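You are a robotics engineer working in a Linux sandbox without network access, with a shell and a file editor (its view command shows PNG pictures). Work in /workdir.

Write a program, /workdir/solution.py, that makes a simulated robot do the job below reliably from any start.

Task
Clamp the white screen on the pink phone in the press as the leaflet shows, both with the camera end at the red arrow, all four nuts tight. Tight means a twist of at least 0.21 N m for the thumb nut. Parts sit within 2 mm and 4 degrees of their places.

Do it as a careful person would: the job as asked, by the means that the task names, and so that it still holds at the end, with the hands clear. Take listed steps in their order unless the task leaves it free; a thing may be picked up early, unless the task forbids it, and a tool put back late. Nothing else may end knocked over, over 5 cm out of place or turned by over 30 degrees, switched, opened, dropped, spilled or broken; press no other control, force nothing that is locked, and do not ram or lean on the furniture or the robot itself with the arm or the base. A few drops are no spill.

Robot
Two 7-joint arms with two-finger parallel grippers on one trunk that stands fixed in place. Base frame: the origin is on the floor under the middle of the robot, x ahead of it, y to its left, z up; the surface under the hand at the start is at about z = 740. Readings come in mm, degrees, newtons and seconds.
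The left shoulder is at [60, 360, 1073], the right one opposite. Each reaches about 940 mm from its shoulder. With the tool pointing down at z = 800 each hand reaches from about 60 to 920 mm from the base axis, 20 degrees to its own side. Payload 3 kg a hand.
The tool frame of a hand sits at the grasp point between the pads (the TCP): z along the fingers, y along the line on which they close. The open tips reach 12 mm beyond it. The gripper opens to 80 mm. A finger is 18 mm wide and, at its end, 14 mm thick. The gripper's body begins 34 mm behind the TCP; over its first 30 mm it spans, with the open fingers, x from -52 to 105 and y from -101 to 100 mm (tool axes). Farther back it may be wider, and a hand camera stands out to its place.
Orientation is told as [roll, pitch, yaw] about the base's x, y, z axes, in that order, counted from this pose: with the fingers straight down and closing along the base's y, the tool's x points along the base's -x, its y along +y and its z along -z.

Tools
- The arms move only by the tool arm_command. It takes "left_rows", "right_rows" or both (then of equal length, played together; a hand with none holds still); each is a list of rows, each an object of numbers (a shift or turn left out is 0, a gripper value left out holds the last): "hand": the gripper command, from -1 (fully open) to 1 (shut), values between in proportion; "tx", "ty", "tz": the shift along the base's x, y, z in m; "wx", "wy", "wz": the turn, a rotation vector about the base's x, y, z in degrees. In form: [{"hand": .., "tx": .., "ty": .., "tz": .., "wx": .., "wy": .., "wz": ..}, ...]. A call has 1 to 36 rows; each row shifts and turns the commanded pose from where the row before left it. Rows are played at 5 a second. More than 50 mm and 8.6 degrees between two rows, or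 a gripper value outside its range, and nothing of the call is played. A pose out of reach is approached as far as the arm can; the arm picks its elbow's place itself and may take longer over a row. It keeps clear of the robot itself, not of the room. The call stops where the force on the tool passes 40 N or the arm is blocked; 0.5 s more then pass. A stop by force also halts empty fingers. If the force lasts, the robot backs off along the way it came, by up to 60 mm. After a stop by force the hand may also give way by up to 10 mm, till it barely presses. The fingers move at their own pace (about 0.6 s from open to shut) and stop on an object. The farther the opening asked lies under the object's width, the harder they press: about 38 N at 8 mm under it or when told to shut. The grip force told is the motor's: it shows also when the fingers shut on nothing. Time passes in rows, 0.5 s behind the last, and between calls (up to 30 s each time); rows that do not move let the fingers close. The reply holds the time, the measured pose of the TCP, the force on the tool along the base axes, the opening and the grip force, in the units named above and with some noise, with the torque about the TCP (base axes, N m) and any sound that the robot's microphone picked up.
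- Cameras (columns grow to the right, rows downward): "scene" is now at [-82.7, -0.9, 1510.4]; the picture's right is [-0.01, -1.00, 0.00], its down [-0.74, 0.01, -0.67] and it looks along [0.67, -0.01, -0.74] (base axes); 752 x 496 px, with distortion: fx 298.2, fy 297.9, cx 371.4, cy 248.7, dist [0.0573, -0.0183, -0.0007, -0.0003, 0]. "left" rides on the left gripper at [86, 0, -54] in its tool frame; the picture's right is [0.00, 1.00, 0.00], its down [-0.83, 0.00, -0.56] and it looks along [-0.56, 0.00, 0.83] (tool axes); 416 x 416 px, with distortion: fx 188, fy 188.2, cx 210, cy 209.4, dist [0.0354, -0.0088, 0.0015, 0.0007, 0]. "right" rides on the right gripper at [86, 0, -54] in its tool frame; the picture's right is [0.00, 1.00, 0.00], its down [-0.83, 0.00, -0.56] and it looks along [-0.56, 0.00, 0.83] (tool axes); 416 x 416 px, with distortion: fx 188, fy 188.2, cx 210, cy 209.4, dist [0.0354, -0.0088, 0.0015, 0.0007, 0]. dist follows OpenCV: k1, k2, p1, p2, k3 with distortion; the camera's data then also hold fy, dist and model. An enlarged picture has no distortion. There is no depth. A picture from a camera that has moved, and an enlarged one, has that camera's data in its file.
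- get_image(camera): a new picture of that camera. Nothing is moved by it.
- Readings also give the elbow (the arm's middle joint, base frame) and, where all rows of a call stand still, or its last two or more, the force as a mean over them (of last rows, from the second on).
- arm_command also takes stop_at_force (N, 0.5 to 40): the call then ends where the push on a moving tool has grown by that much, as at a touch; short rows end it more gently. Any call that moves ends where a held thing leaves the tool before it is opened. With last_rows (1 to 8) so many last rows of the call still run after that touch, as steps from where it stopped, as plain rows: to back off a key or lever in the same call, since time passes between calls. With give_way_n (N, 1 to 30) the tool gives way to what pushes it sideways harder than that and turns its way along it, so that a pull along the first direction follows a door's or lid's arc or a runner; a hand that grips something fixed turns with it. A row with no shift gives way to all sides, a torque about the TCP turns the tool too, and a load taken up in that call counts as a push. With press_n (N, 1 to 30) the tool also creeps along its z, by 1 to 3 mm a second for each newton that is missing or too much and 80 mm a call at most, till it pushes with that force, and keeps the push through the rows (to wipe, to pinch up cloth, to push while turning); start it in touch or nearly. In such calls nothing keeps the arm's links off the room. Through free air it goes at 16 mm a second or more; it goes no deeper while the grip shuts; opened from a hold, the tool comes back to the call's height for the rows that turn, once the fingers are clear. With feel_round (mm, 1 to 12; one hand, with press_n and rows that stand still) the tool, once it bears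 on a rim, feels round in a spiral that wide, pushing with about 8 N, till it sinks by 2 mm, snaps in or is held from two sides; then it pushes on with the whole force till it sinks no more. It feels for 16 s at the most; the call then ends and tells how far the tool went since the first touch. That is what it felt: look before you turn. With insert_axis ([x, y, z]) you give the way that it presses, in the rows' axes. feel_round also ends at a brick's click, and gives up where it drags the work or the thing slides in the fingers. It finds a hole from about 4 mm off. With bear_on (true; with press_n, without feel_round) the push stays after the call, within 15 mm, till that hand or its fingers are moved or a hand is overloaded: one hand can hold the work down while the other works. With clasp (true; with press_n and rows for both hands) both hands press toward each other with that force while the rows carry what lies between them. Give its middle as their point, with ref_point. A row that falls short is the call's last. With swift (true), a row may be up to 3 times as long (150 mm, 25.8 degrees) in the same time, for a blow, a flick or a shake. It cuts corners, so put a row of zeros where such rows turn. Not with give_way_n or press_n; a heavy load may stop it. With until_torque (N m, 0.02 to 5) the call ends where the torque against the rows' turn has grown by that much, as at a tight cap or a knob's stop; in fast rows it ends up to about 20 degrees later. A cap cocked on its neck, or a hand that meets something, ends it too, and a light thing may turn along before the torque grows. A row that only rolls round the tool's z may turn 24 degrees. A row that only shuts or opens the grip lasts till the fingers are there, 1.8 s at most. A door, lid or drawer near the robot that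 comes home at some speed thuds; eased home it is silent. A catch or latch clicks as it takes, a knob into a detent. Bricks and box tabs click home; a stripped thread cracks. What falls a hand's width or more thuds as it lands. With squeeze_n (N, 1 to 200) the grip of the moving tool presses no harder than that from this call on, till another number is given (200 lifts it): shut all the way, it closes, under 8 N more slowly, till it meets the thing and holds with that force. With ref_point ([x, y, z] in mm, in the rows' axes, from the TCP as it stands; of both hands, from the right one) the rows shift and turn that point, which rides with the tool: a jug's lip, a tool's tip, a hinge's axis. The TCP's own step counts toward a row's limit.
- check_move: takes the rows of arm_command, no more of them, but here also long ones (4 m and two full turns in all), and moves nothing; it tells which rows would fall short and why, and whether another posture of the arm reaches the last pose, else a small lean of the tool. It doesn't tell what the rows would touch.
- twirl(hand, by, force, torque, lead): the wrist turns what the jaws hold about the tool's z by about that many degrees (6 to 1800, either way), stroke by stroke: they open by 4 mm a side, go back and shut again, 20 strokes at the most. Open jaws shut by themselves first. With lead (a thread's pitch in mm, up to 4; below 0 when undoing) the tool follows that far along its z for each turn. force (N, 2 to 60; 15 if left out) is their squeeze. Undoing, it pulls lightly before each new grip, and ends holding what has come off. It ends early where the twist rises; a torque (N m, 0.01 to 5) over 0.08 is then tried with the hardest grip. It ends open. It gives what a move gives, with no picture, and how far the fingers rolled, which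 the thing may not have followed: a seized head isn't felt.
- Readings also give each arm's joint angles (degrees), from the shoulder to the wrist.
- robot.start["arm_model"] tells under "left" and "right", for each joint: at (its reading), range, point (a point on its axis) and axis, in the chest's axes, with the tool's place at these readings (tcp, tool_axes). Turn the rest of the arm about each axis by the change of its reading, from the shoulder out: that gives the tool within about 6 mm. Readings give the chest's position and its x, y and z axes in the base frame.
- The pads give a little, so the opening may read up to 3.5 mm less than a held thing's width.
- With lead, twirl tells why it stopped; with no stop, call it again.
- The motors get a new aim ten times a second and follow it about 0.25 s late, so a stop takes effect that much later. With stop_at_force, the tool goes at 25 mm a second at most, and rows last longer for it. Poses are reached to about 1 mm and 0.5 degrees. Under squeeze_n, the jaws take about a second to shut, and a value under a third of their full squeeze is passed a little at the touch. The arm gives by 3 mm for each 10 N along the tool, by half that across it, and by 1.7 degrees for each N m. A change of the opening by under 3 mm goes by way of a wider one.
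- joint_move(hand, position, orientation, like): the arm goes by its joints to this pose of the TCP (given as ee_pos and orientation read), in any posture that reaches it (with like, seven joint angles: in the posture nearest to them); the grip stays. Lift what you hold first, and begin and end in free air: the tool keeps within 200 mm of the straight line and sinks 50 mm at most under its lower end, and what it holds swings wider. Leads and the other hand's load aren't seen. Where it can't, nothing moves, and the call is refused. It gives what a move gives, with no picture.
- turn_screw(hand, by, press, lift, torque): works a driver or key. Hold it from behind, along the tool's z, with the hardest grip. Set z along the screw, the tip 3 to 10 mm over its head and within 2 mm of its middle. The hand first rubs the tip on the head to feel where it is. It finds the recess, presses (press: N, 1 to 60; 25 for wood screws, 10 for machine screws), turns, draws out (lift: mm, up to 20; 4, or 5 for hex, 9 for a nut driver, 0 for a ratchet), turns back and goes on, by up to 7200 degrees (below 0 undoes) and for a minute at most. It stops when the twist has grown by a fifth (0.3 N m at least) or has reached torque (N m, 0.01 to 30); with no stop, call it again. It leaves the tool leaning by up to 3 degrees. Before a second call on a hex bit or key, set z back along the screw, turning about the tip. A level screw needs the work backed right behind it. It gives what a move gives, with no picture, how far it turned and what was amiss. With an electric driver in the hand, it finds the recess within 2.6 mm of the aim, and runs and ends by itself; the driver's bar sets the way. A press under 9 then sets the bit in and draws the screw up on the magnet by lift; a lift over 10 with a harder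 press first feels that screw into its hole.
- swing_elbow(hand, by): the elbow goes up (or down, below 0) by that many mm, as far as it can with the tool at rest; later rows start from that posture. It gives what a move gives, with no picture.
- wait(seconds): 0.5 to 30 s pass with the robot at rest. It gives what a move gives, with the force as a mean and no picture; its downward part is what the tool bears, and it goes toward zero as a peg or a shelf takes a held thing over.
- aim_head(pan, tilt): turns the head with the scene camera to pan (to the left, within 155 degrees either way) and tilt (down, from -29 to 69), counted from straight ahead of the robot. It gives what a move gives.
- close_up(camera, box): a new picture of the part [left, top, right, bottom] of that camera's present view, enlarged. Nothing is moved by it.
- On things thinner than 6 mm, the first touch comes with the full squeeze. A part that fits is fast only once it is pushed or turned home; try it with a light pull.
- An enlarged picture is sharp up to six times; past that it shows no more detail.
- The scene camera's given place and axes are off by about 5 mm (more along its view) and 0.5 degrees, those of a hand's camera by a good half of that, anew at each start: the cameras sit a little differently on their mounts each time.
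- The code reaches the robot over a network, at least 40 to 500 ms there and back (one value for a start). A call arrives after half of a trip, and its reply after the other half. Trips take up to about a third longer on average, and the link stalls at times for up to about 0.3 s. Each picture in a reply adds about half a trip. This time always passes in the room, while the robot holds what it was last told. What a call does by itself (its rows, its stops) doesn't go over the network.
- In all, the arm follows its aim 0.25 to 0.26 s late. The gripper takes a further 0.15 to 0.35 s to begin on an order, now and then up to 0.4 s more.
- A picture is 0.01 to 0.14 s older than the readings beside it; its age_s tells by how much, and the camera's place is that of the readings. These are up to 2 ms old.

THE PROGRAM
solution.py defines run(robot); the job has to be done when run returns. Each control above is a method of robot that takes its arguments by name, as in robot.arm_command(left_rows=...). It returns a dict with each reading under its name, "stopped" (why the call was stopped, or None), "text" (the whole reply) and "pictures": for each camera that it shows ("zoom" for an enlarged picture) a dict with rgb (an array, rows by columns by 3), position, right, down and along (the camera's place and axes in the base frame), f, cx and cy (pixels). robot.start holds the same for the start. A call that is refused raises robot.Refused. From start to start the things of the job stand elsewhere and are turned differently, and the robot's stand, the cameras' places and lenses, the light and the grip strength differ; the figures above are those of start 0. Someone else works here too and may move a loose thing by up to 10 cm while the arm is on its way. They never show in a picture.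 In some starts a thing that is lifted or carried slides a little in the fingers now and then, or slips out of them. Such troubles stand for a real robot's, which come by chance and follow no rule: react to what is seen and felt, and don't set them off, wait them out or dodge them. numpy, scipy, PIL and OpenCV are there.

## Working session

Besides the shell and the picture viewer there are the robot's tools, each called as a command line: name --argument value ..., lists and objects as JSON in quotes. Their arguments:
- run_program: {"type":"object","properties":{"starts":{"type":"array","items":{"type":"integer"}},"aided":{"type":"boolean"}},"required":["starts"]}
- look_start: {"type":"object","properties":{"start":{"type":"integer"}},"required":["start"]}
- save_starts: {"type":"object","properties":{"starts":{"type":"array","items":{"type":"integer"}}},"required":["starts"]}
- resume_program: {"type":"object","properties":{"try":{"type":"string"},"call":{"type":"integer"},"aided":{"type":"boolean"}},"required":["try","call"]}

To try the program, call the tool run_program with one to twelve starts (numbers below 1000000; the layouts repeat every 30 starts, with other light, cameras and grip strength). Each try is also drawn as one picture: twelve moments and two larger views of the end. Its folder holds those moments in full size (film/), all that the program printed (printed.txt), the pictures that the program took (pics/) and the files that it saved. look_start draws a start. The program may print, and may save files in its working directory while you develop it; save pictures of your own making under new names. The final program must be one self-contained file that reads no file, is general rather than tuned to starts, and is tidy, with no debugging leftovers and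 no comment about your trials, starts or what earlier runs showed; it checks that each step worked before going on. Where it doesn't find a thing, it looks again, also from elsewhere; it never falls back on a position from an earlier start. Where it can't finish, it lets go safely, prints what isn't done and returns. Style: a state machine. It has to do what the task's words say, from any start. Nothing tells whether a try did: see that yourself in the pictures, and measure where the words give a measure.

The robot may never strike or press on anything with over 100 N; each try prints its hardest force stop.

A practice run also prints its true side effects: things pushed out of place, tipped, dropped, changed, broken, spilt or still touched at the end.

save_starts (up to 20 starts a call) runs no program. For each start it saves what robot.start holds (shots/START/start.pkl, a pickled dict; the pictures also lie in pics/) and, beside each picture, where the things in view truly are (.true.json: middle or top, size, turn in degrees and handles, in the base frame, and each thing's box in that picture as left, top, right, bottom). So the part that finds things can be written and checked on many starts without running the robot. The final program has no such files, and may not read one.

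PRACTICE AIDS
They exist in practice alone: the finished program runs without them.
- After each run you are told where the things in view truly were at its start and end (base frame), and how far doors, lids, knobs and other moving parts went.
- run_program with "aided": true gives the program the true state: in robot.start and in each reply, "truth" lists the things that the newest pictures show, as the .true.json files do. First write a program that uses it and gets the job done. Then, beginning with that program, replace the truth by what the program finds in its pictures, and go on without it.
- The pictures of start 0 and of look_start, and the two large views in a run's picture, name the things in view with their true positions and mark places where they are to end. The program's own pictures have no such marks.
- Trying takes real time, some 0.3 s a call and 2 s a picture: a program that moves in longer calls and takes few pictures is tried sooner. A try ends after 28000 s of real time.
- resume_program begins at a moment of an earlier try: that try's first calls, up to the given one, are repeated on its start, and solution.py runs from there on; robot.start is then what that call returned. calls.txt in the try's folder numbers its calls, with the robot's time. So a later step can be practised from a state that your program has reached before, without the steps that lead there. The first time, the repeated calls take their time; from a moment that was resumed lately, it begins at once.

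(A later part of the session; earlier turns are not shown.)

run_program --starts '[28,29,83,35,36,37]'

```text
start 28: the program ran to its end; ended at 1448 s after 558 calls; force stops 0; side effects: none; picture: runs/039_start28/film.png
truly, at the start (base frame, mm): corner stop middle [725.0, -15.0, 755.0], turned 112.0 degrees; corner stop middle [428.0, -50.0, 755.0], turned 114.0 degrees; corner stop middle [479.0, -136.0, 755.0], turned 34.0 degrees; corner stop middle [401.0, 0.0, 755.0], turned 56.0 degrees; black rubber pad middle [424.0, 147.0, 757.0], turned -89.0 degrees; pink phone body middle [524.0, 148.0, 759.0], turned -89.0 degrees; white phone screen middle [624.0, 150.0, 756.0], turned -89.0 degrees; red rubber pad middle [463.0, -284.0, 757.0], turned -93.0 degrees; pressure plate middle [558.0, -290.0, 760.0], turned -93.0 degrees; clamp bar middle [632.0, -295.0, 760.0], turned -93.0 degrees; clamp bar middle [687.0, -298.0, 760.0], turned -93.0 degrees; thumb nut middle [500.0, 36.0, 747.0], turned -97.0 degrees; thumb nut middle [506.0, -13.0, 747.0], turned 164.0 degrees; thumb nut middle [504.0, -67.0, 747.0], turned -75.0 degrees; thumb nut middle [425.0, -105.0, 747.0], turned -87.0 degrees; phone parts board middle [524.0, 148.0, 747.0], turned -89.0 degrees
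truly, at the end (base frame, mm): corner stop middle [645.0, -6.0, 764.0], turned 0.0 degrees; corner stop middle [584.0, -134.0, 764.0], turned 180.0 degrees; corner stop middle [583.0, -6.0, 764.0], turned 90.0 degrees; corner stop middle [646.0, -134.0, 764.0], turned -90.0 degrees; black rubber pad middle [615.0, -69.0, 756.0], turned -90.0 degrees; pink phone body middle [615.0, -70.0, 763.0], turned -90.0 degrees; white phone screen middle [614.0, -70.0, 768.0], turned -90.0 degrees; red rubber pad middle [615.0, -71.0, 772.0], turned -90.0 degrees; pressure plate middle [614.0, -70.0, 779.0], turned 90.0 degrees; clamp bar middle [613.0, -100.0, 790.0], turned 0.0 degrees; clamp bar middle [613.0, -41.0, 790.0], turned 0.0 degrees; thumb nut middle [566.0, -100.0, 802.0], turned 144.0 degrees; thumb nut middle [665.0, -80.0, 761.0], turned 104.0 degrees; thumb nut middle [662.0, -40.0, 802.0], turned -84.0 degrees; thumb nut middle [662.0, -100.0, 802.0], turned -173.0 degrees; orange staff t-shirt middle [637.0, -537.0, 765.0]
Setback in RUN_NUT_DOWN: a nut does not run down its post
Setback in CHOOSE: no hand has room and reach to take the thumb nut to its seat
Setback in APPROACH: the thumb nut is not where it was
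Setback in CHOOSE: no hand has room and reach to take the thumb nut to its seat
Setback in CHOOSE: no hand has room and reach to take the thumb nut to its seat
Setback in APPROACH: the thumb nut is not where it was
Setback in CHOOSE: no hand has room and reach to take the thumb nut to its seat
Setback in CHOOSE: no hand has room and reach to take the thumb nut to its seat
Setback in CHOOSE: no hand has room and reach to take the thumb nut to its seat
Setback in CHOOSE: no hand has room and reach to take the thumb nut to its seat
Not done: 1 x thumb nut not fitted, 4 x thumb nut not proved tight

start 29: the program ran to its end; ended at 1457 s after 693 calls; force stops 0; side effects: none; picture: runs/039_start29/film.png
truly, at the start (base frame, mm): corner stop middle [572.0, -28.0, 755.0], turned 87.0 degrees; corner stop middle [447.0, -18.0, 755.0], turned 0.0 degrees; corner stop middle [498.0, -137.0, 755.0], turned 68.0 degrees; corner stop middle [434.0, -177.0, 755.0], turned -111.0 degrees; black rubber pad middle [519.0, 97.0, 757.0], turned -90.0 degrees; pink phone body middle [619.0, 96.0, 759.0], turned -90.0 degrees; white phone screen middle [719.0, 96.0, 756.0], turned -90.0 degrees; red rubber pad middle [487.0, -317.0, 757.0], turned -91.0 degrees; pressure plate middle [582.0, -320.0, 760.0], turned -91.0 degrees; clamp bar middle [657.0, -321.0, 760.0], turned -91.0 degrees; clamp bar middle [712.0, -323.0, 760.0], turned -91.0 degrees; thumb nut middle [560.0, -144.0, 747.0], turned 118.0 degrees; thumb nut middle [533.0, -71.0, 747.0], turned -164.0 degrees; thumb nut middle [426.0, -88.0, 747.0], turned 148.0 degrees; thumb nut middle [495.0, -197.0, 747.0], turned 112.0 degrees; phone parts board middle [619.0, 96.0, 747.0],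 turned -90.0 degrees
truly, at the end (base frame, mm): corner stop middle [633.0, -56.0, 764.0], turned 90.0 degrees; corner stop middle [695.0, -56.0, 764.0], turned 0.0 degrees; corner stop middle [633.0, -184.0, 764.0], turned 180.0 degrees; corner stop middle [695.0, -184.0, 764.0], turned -90.0 degrees; black rubber pad middle [664.0, -121.0, 756.0], turned -90.0 degrees; pink phone body middle [665.0, -120.0, 763.0], turned -90.0 degrees; white phone screen middle [664.0, -120.0, 768.0], turned -90.0 degrees; red rubber pad middle [664.0, -120.0, 772.0], turned -90.0 degrees; pressure plate middle [664.0, -121.0, 779.0], turned -90.0 degrees; clamp bar middle [664.0, -90.0, 790.0], turned 180.0 degrees; clamp bar middle [664.0, -149.0, 790.0], turned 180.0 degrees; thumb nut middle [616.0, -90.0, 802.0], turned 45.0 degrees; thumb nut middle [712.0, -90.0, 802.0], turned 175.0 degrees; thumb nut middle [616.0, -150.0, 802.0], turned 45.0 degrees; thumb nut middle [712.0, -150.0, 802.0], turned 26.0 degrees; press parts board middle [587.0, -320.0, 747.0], turned -91.0 degrees
Setback in CARRY: the press is not where it was
The screen is clamped; the nuts have stood twists of 0.33, 0.38, 0.39, 0.39 N m.

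start 83: the program ran to its end; ended at 1520 s after 737 calls; force stops 1, the hardest at 40 N; side effects: none; picture: runs/039_start83/film.png
truly, at the start (base frame, mm): corner stop middle [392.0, 107.0, 755.0], turned -175.0 degrees; corner stop middle [390.0, 39.0, 755.0], turned -10.0 degrees; corner stop middle [517.0, -223.0, 755.0], turned -90.0 degrees; corner stop middle [488.0, 52.0, 755.0], turned 99.0 degrees; black rubber pad middle [444.0, 298.0, 757.0], turned -90.0 degrees; pink phone body middle [544.0, 298.0, 759.0], turned -90.0 degrees; white phone screen middle [644.0, 298.0, 756.0], turned -90.0 degrees; red rubber pad middle [440.0, -125.0, 757.0], turned -90.0 degrees; pressure plate middle [535.0, -125.0, 760.0], turned -90.0 degrees; clamp bar middle [610.0, -125.0, 760.0], turned -90.0 degrees; clamp bar middle [665.0, -125.0, 760.0], turned -90.0 degrees; thumb nut middle [509.0, 153.0, 747.0], turned -121.0 degrees; thumb nut middle [424.0, 187.0, 747.0], turned -160.0 degrees; thumb nut middle [446.0, 66.0, 747.0], turned 91.0 degrees; thumb nut middle [488.0, -8.0, 747.0], turned 177.0 degrees; phone parts board middle [544.0, 298.0, 747.0], turned -90.0 degrees
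truly, at the end (base frame, mm): corner stop middle [583.0, 145.0, 764.0], turned 90.0 degrees; corner stop middle [645.0, 145.0, 764.0], turned 0.0 degrees; corner stop middle [645.0, 16.0, 764.0], turned -90.0 degrees; corner stop middle [583.0, 16.0, 764.0], turned 180.0 degrees; black rubber pad middle [613.0, 81.0, 756.0], turned -90.0 degrees; pink phone body middle [615.0, 81.0, 763.0], turned -90.0 degrees; white phone screen middle [614.0, 81.0, 768.0], turned -90.0 degrees; red rubber pad middle [614.0, 80.0, 772.0], turned -90.0 degrees; pressure plate middle [613.0, 81.0, 779.0], turned -90.0 degrees; clamp bar middle [615.0, 109.0, 790.0], turned 0.0 degrees; clamp bar middle [614.0, 50.0, 790.0], turned 0.0 degrees; thumb nut middle [662.0, 50.0, 802.0], turned -70.0 degrees; thumb nut middle [566.0, 50.0, 802.0], turned -135.0 degrees; thumb nut middle [566.0, 110.0, 802.0], turned 109.0 degrees; thumb nut middle [662.0, 110.0, 802.0], turned -93.0 degrees; orange staff t-shirt middle [637.0, -387.0, 765.0]
Setback in GRASP: the fingers did not shut on the corner stop
Setback in GRASP: the left hand was stopped on its way up (stopped in row 8 (left hand): the held thing left the tool; the commanded pose is now the measured one)
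Setback in CARRY: the press is not where it was
Setback in TIGHTEN: the press is not where it was
The screen is clamped; the nuts have stood twists of 0.40, 0.44, 0.36, 0.40 N m.

start 35: the program ran to its end; ended at 1653 s after 840 calls; force stops 0; side effects: none; picture: runs/039_start35/film.png
truly, at the start (base frame, mm): corner stop middle [409.0, -171.0, 755.0], turned 65.0 degrees; corner stop middle [432.0, -90.0, 755.0], turned 14.0 degrees; corner stop middle [510.0, -144.0, 755.0], turned 16.0 degrees; corner stop middle [727.0, -291.0, 755.0], turned 61.0 degrees; black rubber pad middle [416.0, 95.0, 757.0], turned -91.0 degrees; pink phone body middle [516.0, 93.0, 759.0], turned -91.0 degrees; white phone screen middle [616.0, 91.0, 756.0], turned -91.0 degrees; red rubber pad middle [423.0, -327.0, 757.0], turned -85.0 degrees; pressure plate middle [518.0, -319.0, 760.0], turned -85.0 degrees; clamp bar middle [593.0, -313.0, 760.0], turned -85.0 degrees; clamp bar middle [648.0, -309.0, 760.0], turned -85.0 degrees; thumb nut middle [410.0, -38.0, 747.0], turned 179.0 degrees; thumb nut middle [467.0, -35.0, 747.0], turned -53.0 degrees; thumb nut middle [505.0, -96.0, 747.0], turned -30.0 degrees; thumb nut middle [467.0, -198.0, 747.0], turned 7.0 degrees; press parts board middle [523.0, -319.0, 747.0], turned -85.0 degrees
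truly, at the end (base frame, mm): corner stop middle [583.0, -57.0, 764.0], turned 88.0 degrees; corner stop middle [645.0, -59.0, 764.0], turned -1.0 degrees; corner stop middle [642.0, -187.0, 764.0], turned -93.0 degrees; corner stop middle [579.0, -185.0, 764.0], turned 179.0 degrees; black rubber pad middle [613.0, -121.0, 756.0], turned -92.0 degrees; pink phone body middle [613.0, -122.0, 763.0], turned -92.0 degrees; white phone screen middle [613.0, -121.0, 768.0], turned -92.0 degrees; red rubber pad middle [612.0, -122.0, 772.0], turned -92.0 degrees; pressure plate middle [613.0, -121.0, 779.0], turned -92.0 degrees; clamp bar middle [611.0, -152.0, 790.0], turned 179.0 degrees; clamp bar middle [613.0, -92.0, 790.0], turned 178.0 degrees; thumb nut middle [565.0, -91.0, 802.0], turned 108.0 degrees; thumb nut middle [563.0, -151.0, 802.0], turned 178.0 degrees; thumb nut middle [659.0, -153.0, 802.0], turned -48.0 degrees; thumb nut middle [661.0, -93.0, 802.0], turned -69.0 degrees; press parts board middle [523.0, -319.0, 747.0], turned -85.0 degrees
The corner stop did not go in; it is lifted and measured again.
Setback in CHECK_SEAT: the red pad does not sit right
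Setback in APPROACH: the thumb nut is not where it was
Setback in RUN_NUT_DOWN: a nut does not run down its post
The screen is clamped; the nuts have stood twists of 0.32, 0.36, 0.30, 0.33 N m.

start 36: the program ran to its end; ended at 1466 s after 772 calls; force stops 0; side effects: none; picture: runs/039_start36/film.png
truly, at the start (base frame, mm): corner stop middle [770.0, 105.0, 755.0], turned -101.0 degrees; corner stop middle [476.0, 26.0, 755.0], turned 153.0 degrees; corner stop middle [431.0, -17.0, 755.0], turned -117.0 degrees; corner stop middle [410.0, -211.0, 755.0], turned -150.0 degrees; black rubber pad middle [490.0, 135.0, 757.0], turned -90.0 degrees; pink phone body middle [590.0, 135.0, 759.0], turned -90.0 degrees; white phone screen middle [690.0, 135.0, 756.0], turned -90.0 degrees; red rubber pad middle [494.0, -282.0, 757.0], turned -92.0 degrees; pressure plate middle [589.0, -285.0, 760.0], turned -92.0 degrees; clamp bar middle [664.0, -288.0, 760.0], turned -92.0 degrees; clamp bar middle [719.0, -290.0, 760.0], turned -92.0 degrees; thumb nut middle [522.0, 25.0, 747.0], turned -103.0 degrees; thumb nut middle [550.0, -43.0, 747.0], turned 55.0 degrees; thumb nut middle [563.0, -126.0, 747.0], turned -106.0 degrees; thumb nut middle [511.0, -137.0, 747.0], turned 118.0 degrees; phone parts board middle [590.0, 135.0, 747.0], turned -90.0 degrees
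truly, at the end (base frame, mm): corner stop middle [632.0, -134.0, 764.0], turned 179.0 degrees; corner stop middle [633.0, -6.0, 764.0], turned 89.0 degrees; corner stop middle [695.0, -7.0, 764.0], turned -1.0 degrees; corner stop middle [694.0, -135.0, 764.0], turned -91.0 degrees; black rubber pad middle [663.0, -70.0, 756.0], turned -91.0 degrees; pink phone body middle [664.0, -71.0, 763.0], turned -91.0 degrees; white phone screen middle [664.0, -71.0, 768.0], turned -91.0 degrees; red rubber pad middle [663.0, -71.0, 772.0], turned -91.0 degrees; pressure plate middle [664.0, -71.0, 779.0], turned 89.0 degrees; clamp bar middle [664.0, -100.0, 790.0], turned -1.0 degrees; clamp bar middle [663.0, -41.0, 790.0], turned 0.0 degrees; thumb nut middle [712.0, -41.0, 802.0], turned 113.0 degrees; thumb nut middle [616.0, -40.0, 802.0], turned 89.0 degrees; thumb nut middle [615.0, -100.0, 802.0], turned 40.0 degrees; thumb nut middle [711.0, -101.0, 802.0], turned 46.0 degrees; press parts board middle [594.0, -286.0, 747.0], turned -92.0 degrees
The screen is clamped; the nuts have stood twists of 0.37, 0.24, 0.35, 0.32 N m.

start 37: the program ran to its end; ended at 1341 s after 711 calls; force stops 0; side effects: none; picture: runs/039_start37/film.png
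truly, at the start (base frame, mm): corner stop middle [436.0, -148.0, 755.0], turned -76.0 degrees; corner stop middle [543.0, 16.0, 755.0], turned -34.0 degrees; corner stop middle [410.0, -50.0, 755.0], turned 139.0 degrees; corner stop middle [477.0, -122.0, 755.0], turned -82.0 degrees; black rubber pad middle [476.0, 141.0, 757.0], turned -88.0 degrees; pink phone body middle [576.0, 144.0, 759.0], turned -88.0 degrees; white phone screen middle [676.0, 147.0, 756.0], turned -88.0 degrees; red rubber pad middle [463.0, -292.0, 757.0], turned -85.0 degrees; pressure plate middle [558.0, -283.0, 760.0], turned -85.0 degrees; clamp bar middle [632.0, -277.0, 760.0], turned -85.0 degrees; clamp bar middle [687.0, -272.0, 760.0], turned -85.0 degrees; thumb nut middle [443.0, 3.0, 747.0], turned 107.0 degrees; thumb nut middle [536.0, -78.0, 747.0], turned -113.0 degrees; thumb nut middle [464.0, -66.0, 747.0], turned -5.0 degrees; thumb nut middle [560.0, -156.0, 747.0], turned -68.0 degrees; press parts board middle [563.0, -283.0, 747.0], turned -85.0 degrees
truly, at the end (base frame, mm): corner stop middle [695.0, -135.0, 764.0], turned -90.0 degrees; corner stop middle [633.0, -7.0, 764.0], turned 90.0 degrees; corner stop middle [633.0, -135.0, 764.0], turned 180.0 degrees; corner stop middle [695.0, -7.0, 764.0], turned 0.0 degrees; black rubber pad middle [664.0, -71.0, 756.0], turned -90.0 degrees; pink phone body middle [665.0, -70.0, 763.0], turned -90.0 degrees; white phone screen middle [663.0, -70.0, 768.0], turned -90.0 degrees; red rubber pad middle [664.0, -70.0, 772.0], turned 90.0 degrees; pressure plate middle [664.0, -71.0, 779.0], turned 90.0 degrees; clamp bar middle [664.0, -42.0, 790.0], turned 180.0 degrees; clamp bar middle [664.0, -101.0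, 790.0], turned 180.0 degrees; thumb nut middle [616.0, -101.0, 802.0], turned -22.0 degrees; thumb nut middle [616.0, -41.0, 802.0], turned -157.0 degrees; thumb nut middle [712.0, -101.0, 802.0], turned -94.0 degrees; thumb nut middle [712.0, -41.0, 802.0], turned -133.0 degrees; press parts board middle [563.0, -283.0, 747.0], turned -85.0 degrees
Setback in CARRY: the right hand did not get where it was sent (stopped in row 13 (right hand): the held thing left the tool; the commanded pose is now the measured one)
The screen is clamped; the nuts have stood twists of 0.34, 0.37, 0.34, 0.35 N m.
```

```bash
cd /workdir; ls runs | tail -20; md5sum solution.py; wc -l dev/p*.py; cat runs/039_start28/printed.txt; ls runs/039_start28 runs/039_start28/pics | head -50; wc -l runs/039_start28/calls.txt
```

```text
034_start25
034_start26
034_start27
035_start1
035_start18
035_start22
035_start23
035_start25
035_start5
036_start26
036_start53
037_start26
038_start21
038_start27
039_start28
039_start29
039_start35
039_start36
039_start37
039_start83
828e6ce17a28b629a8f449b0e2424c6a  solution.py
   320 dev/p1_geometry.py
   668 dev/p2_vision.py
   298 dev/p3_arm.py
  1012 dev/p4_job.py
  2298 total
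Setback in RUN_NUT_DOWN: a nut does not run down its post
Setback in CHOOSE: no hand has room and reach to take the thumb nut to its seat
Setback in APPROACH: the thumb nut is not where it was
Setback in CHOOSE: no hand has room and reach to take the thumb nut to its seat
Setback in CHOOSE: no hand has room and reach to take the thumb nut to its seat
Setback in APPROACH: the thumb nut is not where it was
Setback in CHOOSE: no hand has room and reach to take the thumb nut to its seat
Setback in CHOOSE: no hand has room and reach to take the thumb nut to its seat
Setback in CHOOSE: no hand has room and reach to take the thumb nut to its seat
Setback in CHOOSE: no hand has room and reach to take the thumb nut to its seat
Not done: 1 x thumb nut not fitted, 4 x thumb nut not proved tight
runs/039_start28:
calls.txt
film
film.png
pics
printed.txt
solution.py

runs/039_start28/pics:
000_left.json
000_left.png
000_right.json
000_right.png
000_scene.json
000_scene.png
006_zoom.json
006_zoom.png
009_zoom.json
009_zoom.png
011_zoom.json
011_zoom.png
014_zoom.json
014_zoom.png
017_zoom.json
017_zoom.png
023_zoom.json
023_zoom.png
025_zoom.json
025_zoom.png
028_zoom.json
028_zoom.png
031_zoom.json
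031_zoom.png
035_zoom.json
035_zoom.png
036_zoom.json
036_zoom.png
037_zoom.json
037_zoom.png
041_zoom.json
041_zoom.png
045_zoom.json
045_zoom.png
053_zoom.json
053_zoom.png
054_zoom.json
054_zoom.png
063_zoom.json
063_zoom.png
064_zoom.json
558 runs/039_start28/calls.txt
```

```bash
cd /workdir; cat dev/p4_job.py
```

```text
# --------------------------------------------------------------------------- the bench

@dataclass(eq=False)
class Seat:
    """Where a part belongs, in the frame of the press, and the height of the rim it goes in by."""
    name: str
    pose: Pose
    rim: float


def leaflet_steps():
    """The seats of each step of the leaflet, in order."""
    steps = [[Seat("corner stop", Pose.level(x, y, -SOCKET_DEPTH, 90 * i), 0.0) for i, (x, y) in enumerate(SOCKETS)]]
    z = 0.0
    for name in LAYERS:
        steps.append([Seat(name, Pose((0, 0, z)), STOP_TOP)])
        z += SHAPES[name].high[2]
    steps.append([Seat("clamp bar", Pose.level(x, 0, z, 90), POST_HEIGHT) for x, y in POSTS if y > 0])
    z += SHAPES["clamp bar"].high[2]
    steps.append([Seat("thumb nut", Pose((x, y, z)), POST_HEIGHT) for x, y in POSTS])
    return steps


def likenesses(name):
    """The turns after which a part fits its seat just the same."""
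    step = {"corner stop": 360, "phone": 360, "screen": 360, "thumb nut": 30}.get(name, 180)
    return [Pose.level(0, 0, 0, yaw) for yaw in range(0, 360, step)]


class Bench:
    """What is known of the things on the table."""

    def __init__(self):
        self.steps = leaflet_steps()
        self.press = None
        self.leaflet = None
        self.tray = None
        self.loose = []
        self.homes = []
        self.blocked = []
        self.filled = {}

    @property
    def table_z(self):
        return self.press.p[2] - PRESS_THICKNESS

    @property
    def safe_z(self):
        """A height of the TCP at which whatever it holds passes over everything."""
        return (self.press.p[2] if self.press else ROUGH_TABLE_Z + PRESS_THICKNESS) + POST_HEIGHT + 54

    @property
    def support_heights(self):
        return self.table_z + np.array([RISER_HEIGHT, 0, BOARD_THICKNESS])

    @property
    def perch_heights(self):
        """The heights of all the surfaces on which a fallen part may lie."""
        tops = {"layer" if part.name in LAYERS else part.name: part.heights.max() for part in self.fitted()}
        return [*self.support_heights, self.press.p[2], *tops.values()]

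    def open_seats(self):
        """The empty seats of the first step that is not done."""
        empty = ([seat for seat in step if seat not in self.filled] for step in self.steps)
        return next((seats for seats in empty if seats), [])

    def empty_sockets(self):
        return [socket for socket, seat in zip(SOCKETS, self.steps[0]) if seat not in self.filled]

    def missing(self, name):
        return sum(seat.name == name and seat not in self.filled for step in self.steps for seat in step)

    def unknown(self, name):
        """How many parts of this name are neither fitted nor known to lie somewhere."""
        return max(0, self.missing(name) - sum(part.name == name for part in self.loose))

    def fitted(self):
        return [Part(seat.name, self.press * pose) for seat, pose in self.filled.items()]

    def solids(self, without=None):
        """The posts and the parts."""
        parts = [part for part in self.fitted() + self.loose if part is not without]
        return [post.at(self.press) for post in POST_SOLIDS] + [s for part in parts for s in part.shape.at(part.pose)]

    def bulks(self):
        """The body of the press and the tray, so far as they hide things."""
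        return [PRESS_SLAB.at(self.press.moved(-Z))] + (self.tray_room() if self.tray else [])

    def tray_room(self):
        """The tray; if it has not been made out, all the room beyond the board that holds the bars."""
        if self.tray:
            return [TRAY.at(self.tray)]
        homes = [home for home in self.homes if home.name in ("red pad", "pressure plate", "clamp bar")]
        if not homes:
            return []
        pose = homes[0].pose.at_height(self.table_z)
        outward = -np.sign((pose.inverse() * self.press.p)[0])
        return [prism(rectangle(150, 450, x=outward * 240), 0, TRAY_HEIGHT).at(pose)]

    def walls(self, without=None):
        """What the gripper has to keep well away from."""
        parts = [part for part in self.fitted() if part.name not in LAYERS]
        parts += [part for part in self.loose if part is not without]
        return ([post.at(self.press) for post in POST_SOLIDS] + [LEAFLET.at(self.leaflet)] + self.tray_room()
                + [solid for part in parts for solid in part.shape.at(part.pose)])

    def floors(self):
        """What the fingertips may all but touch, beginning with the table."""
        boards = [prism(rectangle(75, home.shape.high[1] + 22), self.table_z, self.table_z + BOARD_THICKNESS)
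                  .at(home.pose.at_height(0)) for home in self.homes if home.name not in SMALL_PARTS]
        layers = [prism(rectangle(62, 60), 0, part.shape.high[2]).at(part.pose)
                  for part in self.fitted() if part.name in LAYERS]
        table = prism(rectangle(2000, 2000), self.table_z - 500, self.table_z)
        return [table, PRESS_SLAB.at(self.press)] + boards + layers

    def may_hold_parts(self, place):
        """Whether a place is on the near side of the leaflet and not far from the press."""
        x, y, _ = self.leaflet.inverse() * place
        behind_leaflet = x > 0 and abs(y) < LEAFLET_SIZE[0] / 2 + 60
        return not behind_leaflet and np.linalg.norm((place - self.press.p)[:2]) < 480

    def after(self, plans):
        """The bench as it will be once these plans are carried out."""
        later = copy.copy(self)
        later.filled = {**self.filled, **{plan.seat: plan.seat.pose for plan in plans}}
        later.loose = [part for part in self.loose if all(part is not plan.part for plan in plans)]
        return later

    def seat_of(self, part):
        """The open seat that a part already sits in (a nut: whose post it is on), or None."""
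        for seat, likeness in itertools.product(self.open_seats(), likenesses(part.name)):
            error = (self.press * seat.pose * likeness).inverse() * part.pose
            if part.name == "thumb nut":
                seated = np.linalg.norm(error.p[:2]) < 3 and -3 < error.p[2] < 11 and error.tilt < 10
            else:
                seated = np.linalg.norm(error.p) < 2 and abs(error.yaw) < 4 and error.tilt < 3
            if seated and seat.name == part.name:
                return seat
        return None

    def rests(self, part, tilt=0):
        """Free poses with this tilt for putting a part down: where its like lay at first, or between those."""
        if part.name in SMALL_PARTS:
            others = Cluster(self.solids(without=part) + self.floors()[1:])
            homes = [home.pose.p for home in self.homes if home.name in SMALL_PARTS]
            spots = [(a + b) / 2 for a, b in itertools.combinations_with_replacement(homes, 2)]
            spots.sort(key=lambda spot: -Cluster(part.shape.at(Pose(spot))).clearance(others))
            places = []
            for spot in spots:
                if len(places) < 7 and all(np.linalg.norm(spot - place) > 45 for place in places):
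                    places.append(spot)
            rotations = [rotation for rotation in RESTING_TURNS[part.name] if np.abs(rotation).max() == tilt]
            poses = [resting_pose(part.name, rotation, x, y, self.table_z, yaw)
                     for x, y, _ in places for rotation in rotations for yaw in range(0, 360, 45)]
        else:
            poses = [home.pose * turned for home in self.homes for turned in (Pose(), HALF_TURN)
                     if home.name not in SMALL_PARTS and home.shape.high[1] >= part.shape.high[1] and tilt == 0]
            others = Cluster(self.solids(without=part))
        return [pose for pose in poses if Cluster(part.shape.at(pose)).clearance(others) > 12
                and all(pose.gap_to(place) > 50 for place in self.blocked)]


# --------------------------------------------------------------------------- planning grips

@dataclass(frozen=True)
class Handle:
    """How a part is gripped.

    The pads close along one of the axes in its own frame; the spare ones serve only once it has toppled.
    The bite is how far the fingertips reach past its top; the first is the surest.
    If it has to be put down for a new grip, it may be let go at a tilt from which it falls into place.
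    """
    axes: list
    spare_axes: list
    release_tilt: float
    bites: tuple
    pitches: tuple = (0, 10, -10, 20, -20)
    rolls: tuple = (0,)


def spokes(first, step):
    return [turn(Z * angle) @ X for angle in range(first, 360, step)]


HANDLES = {
    "corner stop": Handle(spokes(0, 90), [Z, -Z, *spokes(45, 90)], 16.0, (14.0,),
                          (0, 10, -10, 20, -20, 30, -30), (0, 10, -10)),
    "thumb nut": Handle(spokes(0, 30), [Z, -Z], 26.0, (11.5, 9.0), (0, 7, -7, 14, -14, 21, -21, 28, -28)),
    "clamp bar": Handle([Y, -Y], [Z, -Z], 60.0, (9.5, 7.0, 5.0), rolls=(0, 8, -8, 15, -15)),
    **{name: Handle([Y, -Y], [Z, -Z], 60.0, (10.0, 8.0, 6.0, 4.4, 2.4)) for name in LAYERS},
}
FINGER_PLAY = 5.0
NUT_WIDTH = 26.7
NUT_OPENING = NUT_WIDTH + 2 * FINGER_PLAY

# A toppled stop or nut is taken with the tool leaning steeply one way, and set upright with it leaning the other.
TOPPLED_PITCHES = (0, 44, -44, 50, -50)
TOPPLED_OFFSETS = list(itertools.product((0, 3.5, -3.5, 6.5, -6.5, 9.5, -9.5), (3.5, 6.5, 9.5, 12.0)))
EASY_LEAN = 20.0
RELEASE_TILT_ON_SIDE = 13.0


def closing_lines(part, axes, steepest):
    """Those axes that lie level enough, each with its slope and the upright tool that closes along it."""
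    for axis in axes:
        across = part.pose.R @ axis
        slope = 90 - angle_between(across, Z)
        if abs(slope) <= steepest:
            yield axis, slope, tool_pose(*part.middle, math.degrees(math.atan2(across[1], across[0])) - 90)


def plain_grips(part, **changes):
    """The poses of the tool at which the fingers can shut on a part, each with what speaks against it."""
    handle = dataclasses.replace(HANDLES[part.name], **changes)
    if part.toppled:
        yield from righting_grips(part) if part.name in SMALL_PARTS else ()
        return
    for axis, slope, facing in closing_lines(part, handle.axes, 35):
        rolls = handle.rolls + (-float(np.clip(slope, -16, 16)),) * (abs(slope) > 4)
        for pitch, roll, bite in itertools.product(handle.pitches, rolls, handle.bites):
            tool = facing * Pose(-Z * part.shape.middle[2], turn(Y * pitch) @ turn(X * roll))
            least_bite = bite - abs(part.pose.R @ axis @ tool.R[:, 2]) * np.ptp(part.shape.corners @ axis) / 2
            if least_bite > 2:
                yield (handle.bites[0] - least_bite) / 2, tool * Pose(Z * (bite - FINGER_TIP))


def righting_grips(part):
    """The grips on a toppled stop or nut."""
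    handle = HANDLES[part.name]
    for doubt, axes in ((0, handle.axes), (2, handle.spare_axes)):
        for _, slope, facing in closing_lines(part, axes, 35):
            squared = facing * Pose(R=turn(-X * np.clip(slope, -16, 16)))
            for pitch, (aside, up) in itertools.product(TOPPLED_PITCHES, TOPPLED_OFFSETS):
                yield (doubt + (aside ** 2 + up ** 2) / 25 + abs(slope) / 10,
                       squared * Pose((aside, 0, -up), turn(Y * pitch)))


def rescue_grips(part):
    """The grips that get a part out of a corner: steep, shallow, off its middle, or on its edges."""
    axes = HANDLES[part.name].axes + HANDLES[part.name].spare_axes
    if part.name in SMALL_PARTS:
        yield from plain_grips(part, axes=axes, bites=(14.0, 11.0, 8.0), pitches=range(-44, 45, 4), rolls=(0, 10, -10))
        return
    _, half_width, thickness = part.shape.high
    for axis, slope, facing in closing_lines(part, axes, 55):
        rolls = [roll for roll in range(-30, 31, 10) if abs(slope + roll) < (30 if axis[2] else 16)]
        for roll, pitch, offset in itertools.product(rolls, (0, 20, -20), (0, 16, -16, 32, -32)):
            tool = facing * Pose(R=turn(Y * pitch) @ turn(X * roll))
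            section = np.array([(offset, y, z) for y in (-half_width, half_width) for z in (0, thickness)])
            faces = (tool.inverse() * part.pose * section[np.argsort(section @ axis)]).reshape(2, 2, 3)
            tops, bottoms = np.array([face[np.argsort(face[:, 2])] for face in faces]).transpose(1, 0, 2)
            for bite in (3.0, 5.0, 8.0, 12.0):
                x, y, _ = tops.mean(axis=0) + unit((bottoms - tops).mean(axis=0)) * min(bite, 2 * half_width) / 2
                yield (12 / bite + abs(offset) / 10 + abs(slope + roll) / 5,
                       tool * Pose((x, y, tops[:, 2].max() + bite - FINGER_TIP)))


def gripped_axis(name, held):
    return max(HANDLES[name].axes + HANDLES[name].spare_axes, key=lambda axis: axis @ held.R[1])


def gripped_width(name, held):
    return float(np.ptp(SHAPES[name].corners @ gripped_axis(name, held)))


def opening_round(name, held):
    return round(gripped_width(name, held) + 2 * FINGER_PLAY)


def as_held(part, tool):
    """A part's pose in the tool's frame once the pads have squared and centred it."""
    loose = tool.inverse() * part.pose
    axis = gripped_axis(part.name, loose)
    normal = loose.R @ axis
    if part.name in LAYERS and not axis[2]:
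        rotation = Z * (90 - math.degrees(math.atan2(normal[1], normal[0])))
    else:
        rotation = unit(np.cross(normal, Y)) * angle_between(normal, Y)
    squared = twisted(loose, 7 * Z, np.append(np.zeros(3), rotation))
    return squared.moved(-Y * (squared * part.shape.middle))


def overhang(name, held):
    """How far the fingertips stand out under a flat part that is held across its width."""
    if name in SMALL_PARTS or gripped_axis(name, held)[2]:
        return 0.0
    tips = np.vstack([finger.corners for finger in fingers(opening_round(name, held))])
    return max(0.0, 0.3 - (held.inverse() * tips)[:, 2].min())


def tool_for(name, held, goal, slack=0.0):
    """The tool's pose that brings a held part as near to the goal as the fingertips allow.

    To spare the tool a steep lean, the part may be left tilted by up to the slack.
    """
    lean = yaw_and_lean(goal * held.inverse())[1]
    tilt = min(slack, np.linalg.norm(lean) - EASY_LEAN, RELEASE_TILT_ON_SIDE if goal.tilt > 45 else math.inf)
    if tilt > 0:
        tilted = Part(name, goal.moved(rotation=-tilt * unit(lean)))
        goal = tilted.pose.moved(Z * (Part(name, goal).heights.min() - tilted.heights.min()))
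    return (goal * held.inverse()).moved(Z * overhang(name, held))


@dataclass
class Plan:
    """Which hand takes which part by which grip, for a seat or else to put it down for a better grip."""
    cost: float
    arm: Arm
    part: Part
    grip: Pose
    seat: Seat = None
    rest: Pose = None

    @property
    def width(self):
        return gripped_width(self.part.name, self.grip.inverse())

    @property
    def opening(self):
        return opening_round(self.part.name, self.grip.inverse())


class Planner:
    """Weighs the ways of moving one kind of part by reach and by the room round the gripper."""
< truncated lines 325-692 >
...               raise Setback(f"the {part.name} is not where it was")
            if part.name in ("phone", "screen") and camera_end_sign(views[0], seen) < 0:
                seen.pose = seen.pose * HALF_TURN
            poses = [seen.pose * likeness for likeness in likenesses(part.name)]
            surprises = [np.linalg.norm(part.pose.rotation_to(pose)) for pose in poses]
            part.pose = poses[np.argmin(surprises)]
            tool = part.pose * plan.grip
            cost = Planner(bench, self.arms, part.name).pose_cost(arm, tool, plan.opening, part)
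            if min(surprises) > 30 or cost == math.inf:
                arm.failed_poses.append(tool)
                arm.rise(bench.safe_z)
                return State.CHOOSE
        return State.GRASP

    def grasp(self):
        bench, plan = self.bench, self.plan
        arm, part = plan.arm, plan.part
        tool = part.pose * plan.grip
        stopped = arm.lower(tool, guarded=60)
        if stopped and arm.pose.p[2] > tool.p[2] + 2:
            arm.failed_poses.append(tool)
            raise Setback(f"the fingers met something beside the {part.name}")
        if stopped or arm.reading("force")[2] > 2:
            arm.move(arm.pose.moved(0.8 * Z))
        if arm.shut() or not (arm.grips(plan.width) if plan.seat else arm.held_width()):
            arm.failed_poses.append(tool)
            self.let_go()
            raise Setback(f"the fingers did not shut on the {part.name}")
        self.held = as_held(part, arm.pose)
        bench.loose.remove(part)
        arm.rise(bench.safe_z, step=10)
        self.check_hold()
        return State.CARRY if plan.seat else State.PUT_DOWN

    def holds_part(self):
        return self.held is not None and self.plan.arm.held_width() > 0

    def check_hold(self):
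        if not self.holds_part():
            raise Setback(f"the {self.plan.part.name} is not in the fingers")

    def measure_held(self):
        """Measures how the part lies between the fingers; tells whether it was made out."""
        arm, part = self.plan.arm, self.plan.part
        self.check_hold()
        view = arm.look(box_round(arm.pose * self.held, part.shape, 10))
        pose, quality = measure_in_hand(view, part.shape, arm.pose, self.held)
        trace('held ' + part.name, self.held.inverse() * pose, quality)
        if quality > 0.5:
            self.held = pose
        return quality > 0.5

    # Fitting it

    def carry(self):
        """Brings the part over its seat, and measures both."""
        bench, plan = self.bench, self.plan
        arm, part = plan.arm, plan.part

        def best_goal():
            planner = Planner(bench, self.arms, part.name)
            return planner.placing(arm, self.held, planner.seat_goals(plan.seat), part)[1]

        goal = best_goal()
        if goal:
            above = (goal * self.held.inverse()).at_height(bench.safe_z)
            for tool in (above, arm.within_reach(above.moved((-70, 0, 30))), above):
                arm.travel(tool, bench.safe_z, CARRY_STEP)
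                if self.measure_held():
                    break
            else:
                raise Setback(f"the {part.name} cannot be made out between the fingers")
            if tool is not above:
                arm.travel(above, bench.safe_z, CARRY_STEP)
            if not self.measure_press(arm, part.shape.at(arm.pose * self.held)):
                raise Setback("the press is not where it was")
            goal = best_goal()
        self.goal = goal
        return State.INSERT if goal else State.PUT_DOWN

    def insert(self):
        bench, arm, seat = self.bench, self.plan.arm, self.plan.seat
        tool = self.goal * self.held.inverse()
        depth = seat.rim - seat.pose.p[2]
        spare = overhang(seat.name, self.held)

        def height():
            return (self.goal.inverse() * arm.pose * self.held).p[2]

        self.insertions += 1
        if not arm.lower(tool.moved(Z * (depth + 6)), guarded=15):
            arm.lower(tool.moved(Z * (depth + 3)))
        trace('above', self.goal.inverse() * arm.pose * self.held)
        self.check_hold()
        if seat.name in SMALL_PARTS:
            arm.feel_into(8 if seat.name == "corner stop" else 5, 4)
        else:
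            entered = max(depth - 5, spare)
            if arm.move(tool.moved(Z * entered), step=1.5, stop_at_force=5) and height() > entered + 1.5:
                arm.feel_into(8, 3)
            for _ in range(3):
                if spare + 1 < height() < entered + 3:
                    relief = np.clip(arm.reading("force"), -5, 5) * (0.15, 0.15, 0)
                    arm.move(arm.pose.moved(relief + Z * (spare - 1 - height())), step=3, stop_at_force=6)
        trace('seated', self.goal.inverse() * arm.pose * self.held)
        self.check_hold()
        if seat.name == "thumb nut" and height() < 2:
            self.held = self.held * DISC_FLIP
            raise Setback("a nut slid down over the thread, so it is upside down")
        if height() > (depth - NUT_LEAD_IN / 2 if seat.name == "thumb nut" else spare + 2.5):
            print(f"The {seat.name} did not go in; it is lifted and measured again.")
            arm.rise(bench.safe_z, step=6)
            return State.CARRY if self.insertions < 3 else State.PUT_DOWN
        self.plan.part.pose = arm.pose * self.held
        self.let_go()
        return State.RUN_NUT_DOWN if seat.name == "thumb nut" else State.CHECK_SEAT

    def let_go(self):
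        self.plan.arm.set_opening(self.plan.opening)
        self.held = None

    def put_down(self):
        """Sets the held part down on a free place, for a new grip."""
        bench, plan = self.bench, self.plan
        arm, part = plan.arm, plan.part
        arm.rise(bench.safe_z)
        self.measure_held()
        planner = Planner(bench, self.arms, part.name)
        choices = [[plan.rest] if plan.rest else []] + [bench.rests(part, tilt) for tilt in (0, 90, 180)]
        rests = (planner.placing(arm, self.held, rests, part, planner.slack)[1] for rests in choices)
        rest = next((rest for rest in rests if rest), part.pose)
        tool = tool_for(part.name, self.held, rest, planner.slack)
        arm.travel(tool.at_height(bench.safe_z), bench.safe_z, CARRY_STEP)
        self.check_hold()
        if not arm.lower(tool.moved(3 * Z), guarded=40):
            arm.move(tool.moved(-(RISER_HEIGHT + 3) * Z), step=1.5, stop_at_force=3)
        self.check_hold()
        if arm.pose.p[2] > tool.p[2] + 5 and len(bench.blocked) < 2:
            bench.blocked.append(rest)
            raise Setback(f"something is in the way where the {part.name} was to be put down")
        self.let_go()
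        part.pose = rest
        bench.loose.append(part)
        arm.move(arm.pose * Pose(-20 * Z), step=5)
        arm.rise(bench.safe_z, step=10)
        return State.CHOOSE if plan.rest else State.SURVEY

    def check_seat(self):
        bench, arm, seat = self.bench, self.plan.arm, self.plan.seat
        arm.rise(bench.safe_z, step=10)
        shape = SHAPES[seat.name]
        in_press = bench.press.inverse() * self.goal
        self.measure_press(arm, shape.at(self.goal))
        goal = bench.press * in_press
        own = Cluster(shape.at(goal))
        others = [solid for solid in bench.solids() if Cluster([solid]).clearance(own) > -1]
        view = arm.look(box_round(goal, shape, 10), others + bench.bulks())
        seen = told_from_lookalikes([view], Part(seat.name, *fit_pose([view], shape, goal, on_table(3, 4))))
        error = goal.inverse() * seen.pose
        trace('check ' + seat.name, error, seen.quality)
        if seen.quality < 0.55 or np.linalg.norm(error.p) > 2 or abs(error.yaw) > 4:
            raise Setback(f"the {seat.name} does not sit right")
        if seat.name in ("phone", "screen") and camera_end_sign(view, seen) < 0:
            raise Setback(f"the camera end of the {seat.name} is not at the arrow")
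        bench.filled[seat] = seat.pose
        return State.CHOOSE

    # The nuts

    def nut_tool(self, arm, seat, height):
        """The pose that puts the open fingers round a nut at this height above its seat."""
        place = self.bench.press * seat.pose.p + Z * (height + NUT_GRIP_HEIGHT)
        return tool_pose(*place, yaw_and_lean(arm.pose)[0])

    def measure_nut(self, arm, seat, height):
        """How far a nut that is on its post stands above its seat, or None if it is not there."""
        shape = SHAPES["thumb nut"]
        pose = (self.bench.press * seat.pose).moved(Z * height)
        view = arm.look(box_round(pose, shape, 14))
        pose, quality = fit_pose([view], shape, pose, freedoms((0, 0, 7), (0, 0, 15)), freedoms((0.5, 0.5, 0)))
        error = (self.bench.press * seat.pose).inverse() * pose
        trace('nut', error, quality)
        return error.p[2] if quality > 0.5 and np.linalg.norm(error.p[:2]) < 3 else None

    def arm_for_nut(self, seat):
        tool = tool_pose(*(self.bench.press * seat.pose.p), 0)
        planner = Planner(self.bench, self.arms, "thumb nut")
        return min(self.arms, key=lambda arm: planner.arm_cost(arm, tool) + 1.5 * arm.parked)

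    def reach_round_nut(self, arm, seat, height):
        """Brings the open fingers down round a nut that is on its post."""
        bench = self.bench
        self.take_turn(arm)
        arm.set_opening(NUT_OPENING)
        above = tool_pose(*(bench.press * seat.pose.p)[:2], bench.safe_z, 0)
        arm.travel(above, bench.safe_z)
        if not self.measure_press(arm):
            raise Setback("the press is not where it was")
        if arm.lower(self.nut_tool(arm, seat, height), guarded=25):
            raise Setback("the fingers met something beside a nut")

    def return_to_nut(self):
        """Goes back to a nut that has turned up on its post."""
        plan = self.plan
        self.reach_round_nut(plan.arm, plan.seat, (plan.part.pose.p - self.bench.press * plan.seat.pose.p)[2])
        return State.RUN_NUT_DOWN

    def run_nut_down(self):
        """Spins the nut down its post, stroke by stroke, until it bears on the bar."""
        bench, arm, seat = self.bench, self.plan.arm, self.plan.seat
        height = (self.plan.part.pose.p - bench.press * seat.pose.p)[2]
        arm.settle(self.nut_tool(arm, seat, height))
        for _ in range(16):
            sinking = min(THREAD_PITCH * STROKE / 360, max(0.0, height))
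            arm.wind_up(STROKE)
            arm.shut(squeeze=15)
            if not arm.grips(NUT_WIDTH):
                break
            stopped = arm.screw(STROKE, arm.ROLL_STEP, sinking, until_torque=SNUG_TORQUE)
            arm.set_opening(NUT_OPENING)
            height -= sinking
            if stopped:
                height = self.measure_nut(arm, seat, height)
                if height is None:
                    break
                if height < 3:
                    bench.filled[seat] = seat.pose
                    arm.rise(bench.safe_z)
                    return State.CHOOSE
                arm.settle(self.nut_tool(arm, seat, height))
        raise Setback("a nut does not run down its post")

    def slack_nuts(self):
        """The seats of the nuts that have yet to prove tight in a second or later round."""
        return [seat for seat, twists in self.twists.items() if len(twists) < 2 or twists[-1] < TIGHT_TORQUE]

    def tighten(self):
        """Tightens the next nut, going crosswise round after round."""
        seat = min(self.slack_nuts(), key=lambda seat: len(self.twists[seat]), default=None)
        if seat is None or len(self.twists[seat]) == self.MOST_ROUNDS:
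            return State.FINISH
        arm = self.arm_for_nut(seat)
        self.reach_round_nut(arm, seat, 0)
        twist = self.tightening_stroke(arm)
        if twist < AMPLE_TORQUE:
            twist = max(twist, self.tightening_stroke(arm))
        height = self.measure_nut(arm, seat, 0)
        if height is not None and height > 4:
            raise Setback("a nut is stuck above the bar")
        arm.rise(self.bench.safe_z)
        self.twists[seat].append(twist)
        return State.TIGHTEN

    def tightening_stroke(self, arm):
        """Takes up the slack, then turns in small steps till the twist is ample or the nut forces the pads apart.

        Returns the greatest twist that the nut has stood.
        """
        arm.wind_up(130)
        if arm.shut() or not arm.grips(NUT_WIDTH):
            raise Setback("the fingers did not shut on a nut")
        readings, narrowest, twist = [], math.inf, 0.0
        arm.screw(80, 3, until_torque=SNUG_TORQUE)
        while len(readings) < 22 and twist < AMPLE_TORQUE and arm.opening < narrowest + 1.2:
            narrowest = min(narrowest, arm.opening)
            arm.screw(2, 2)
            readings.append(arm.reading("ft_torque")[2])
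            twist = max(twist, sum(readings[-2:]) / 2)
        trace(f'twists {twist:.2f} {readings}')
        arm.set_opening(NUT_OPENING)
        return twist

    # Setbacks and the end

    def recover(self):
        bench = self.bench
        excess = max(len(self.setbacks) - self.MOST_SETBACKS,
                     self.setbacks.count(self.setbacks[-1]) - self.MOST_SETBACKS_IN_A_ROW)
        if self.holds_part() and excess <= 2:
            self.plan.seat = self.plan.rest = None
            return State.PUT_DOWN
        if excess > 0:
            return State.FINISH
        if self.held is not None:
            self.plan.part.pose = self.plan.arm.pose * self.held
        elif self.failed_in is State.APPROACH:
            self.plan.arm.failed_poses.append(self.plan.part.pose * self.plan.grip)
        self.clear_hands()
        if not bench.leaflet:
            return State.FIND_PRESS
        return State.LOOK_NEARBY if self.failed_in in self.HANDLING else State.SURVEY

    def clear_hands(self):
        """Sets down whatever is still held, lets go and lifts the hands clear of the work."""
        if self.holds_part():
            arm = self.plan.arm
            arm.move(arm.pose.at_height(self.bench.table_z + FINGER_TIP), step=3, stop_at_force=4)
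        self.held = None
        for arm in self.arms:
            if not arm.parked:
                if arm.reading("grasp_force") > 2:
                    arm.set_opening(arm.opening + 2 * FINGER_PLAY)
                arm.rise(self.bench.safe_z, step=10)

    def finish(self):
        bench = self.bench
        undone = [f"{bench.missing(name)} x {name} not fitted" for name in SHAPES if bench.missing(name)]
        if self.slack_nuts():
            undone.append(f"{len(self.slack_nuts())} x thumb nut not proved tight")
        if undone:
            print("Not done: " + ", ".join(undone))
        else:
            stood = ", ".join(f"{twists[-1]:.2f}" for twists in self.twists.values())
            print(f"The screen is clamped; the nuts have stood twists of {stood} N m.")
        self.clear_hands()
        self.take_turn(None)
        return State.END


def run(robot):
    Job(robot).run()
```

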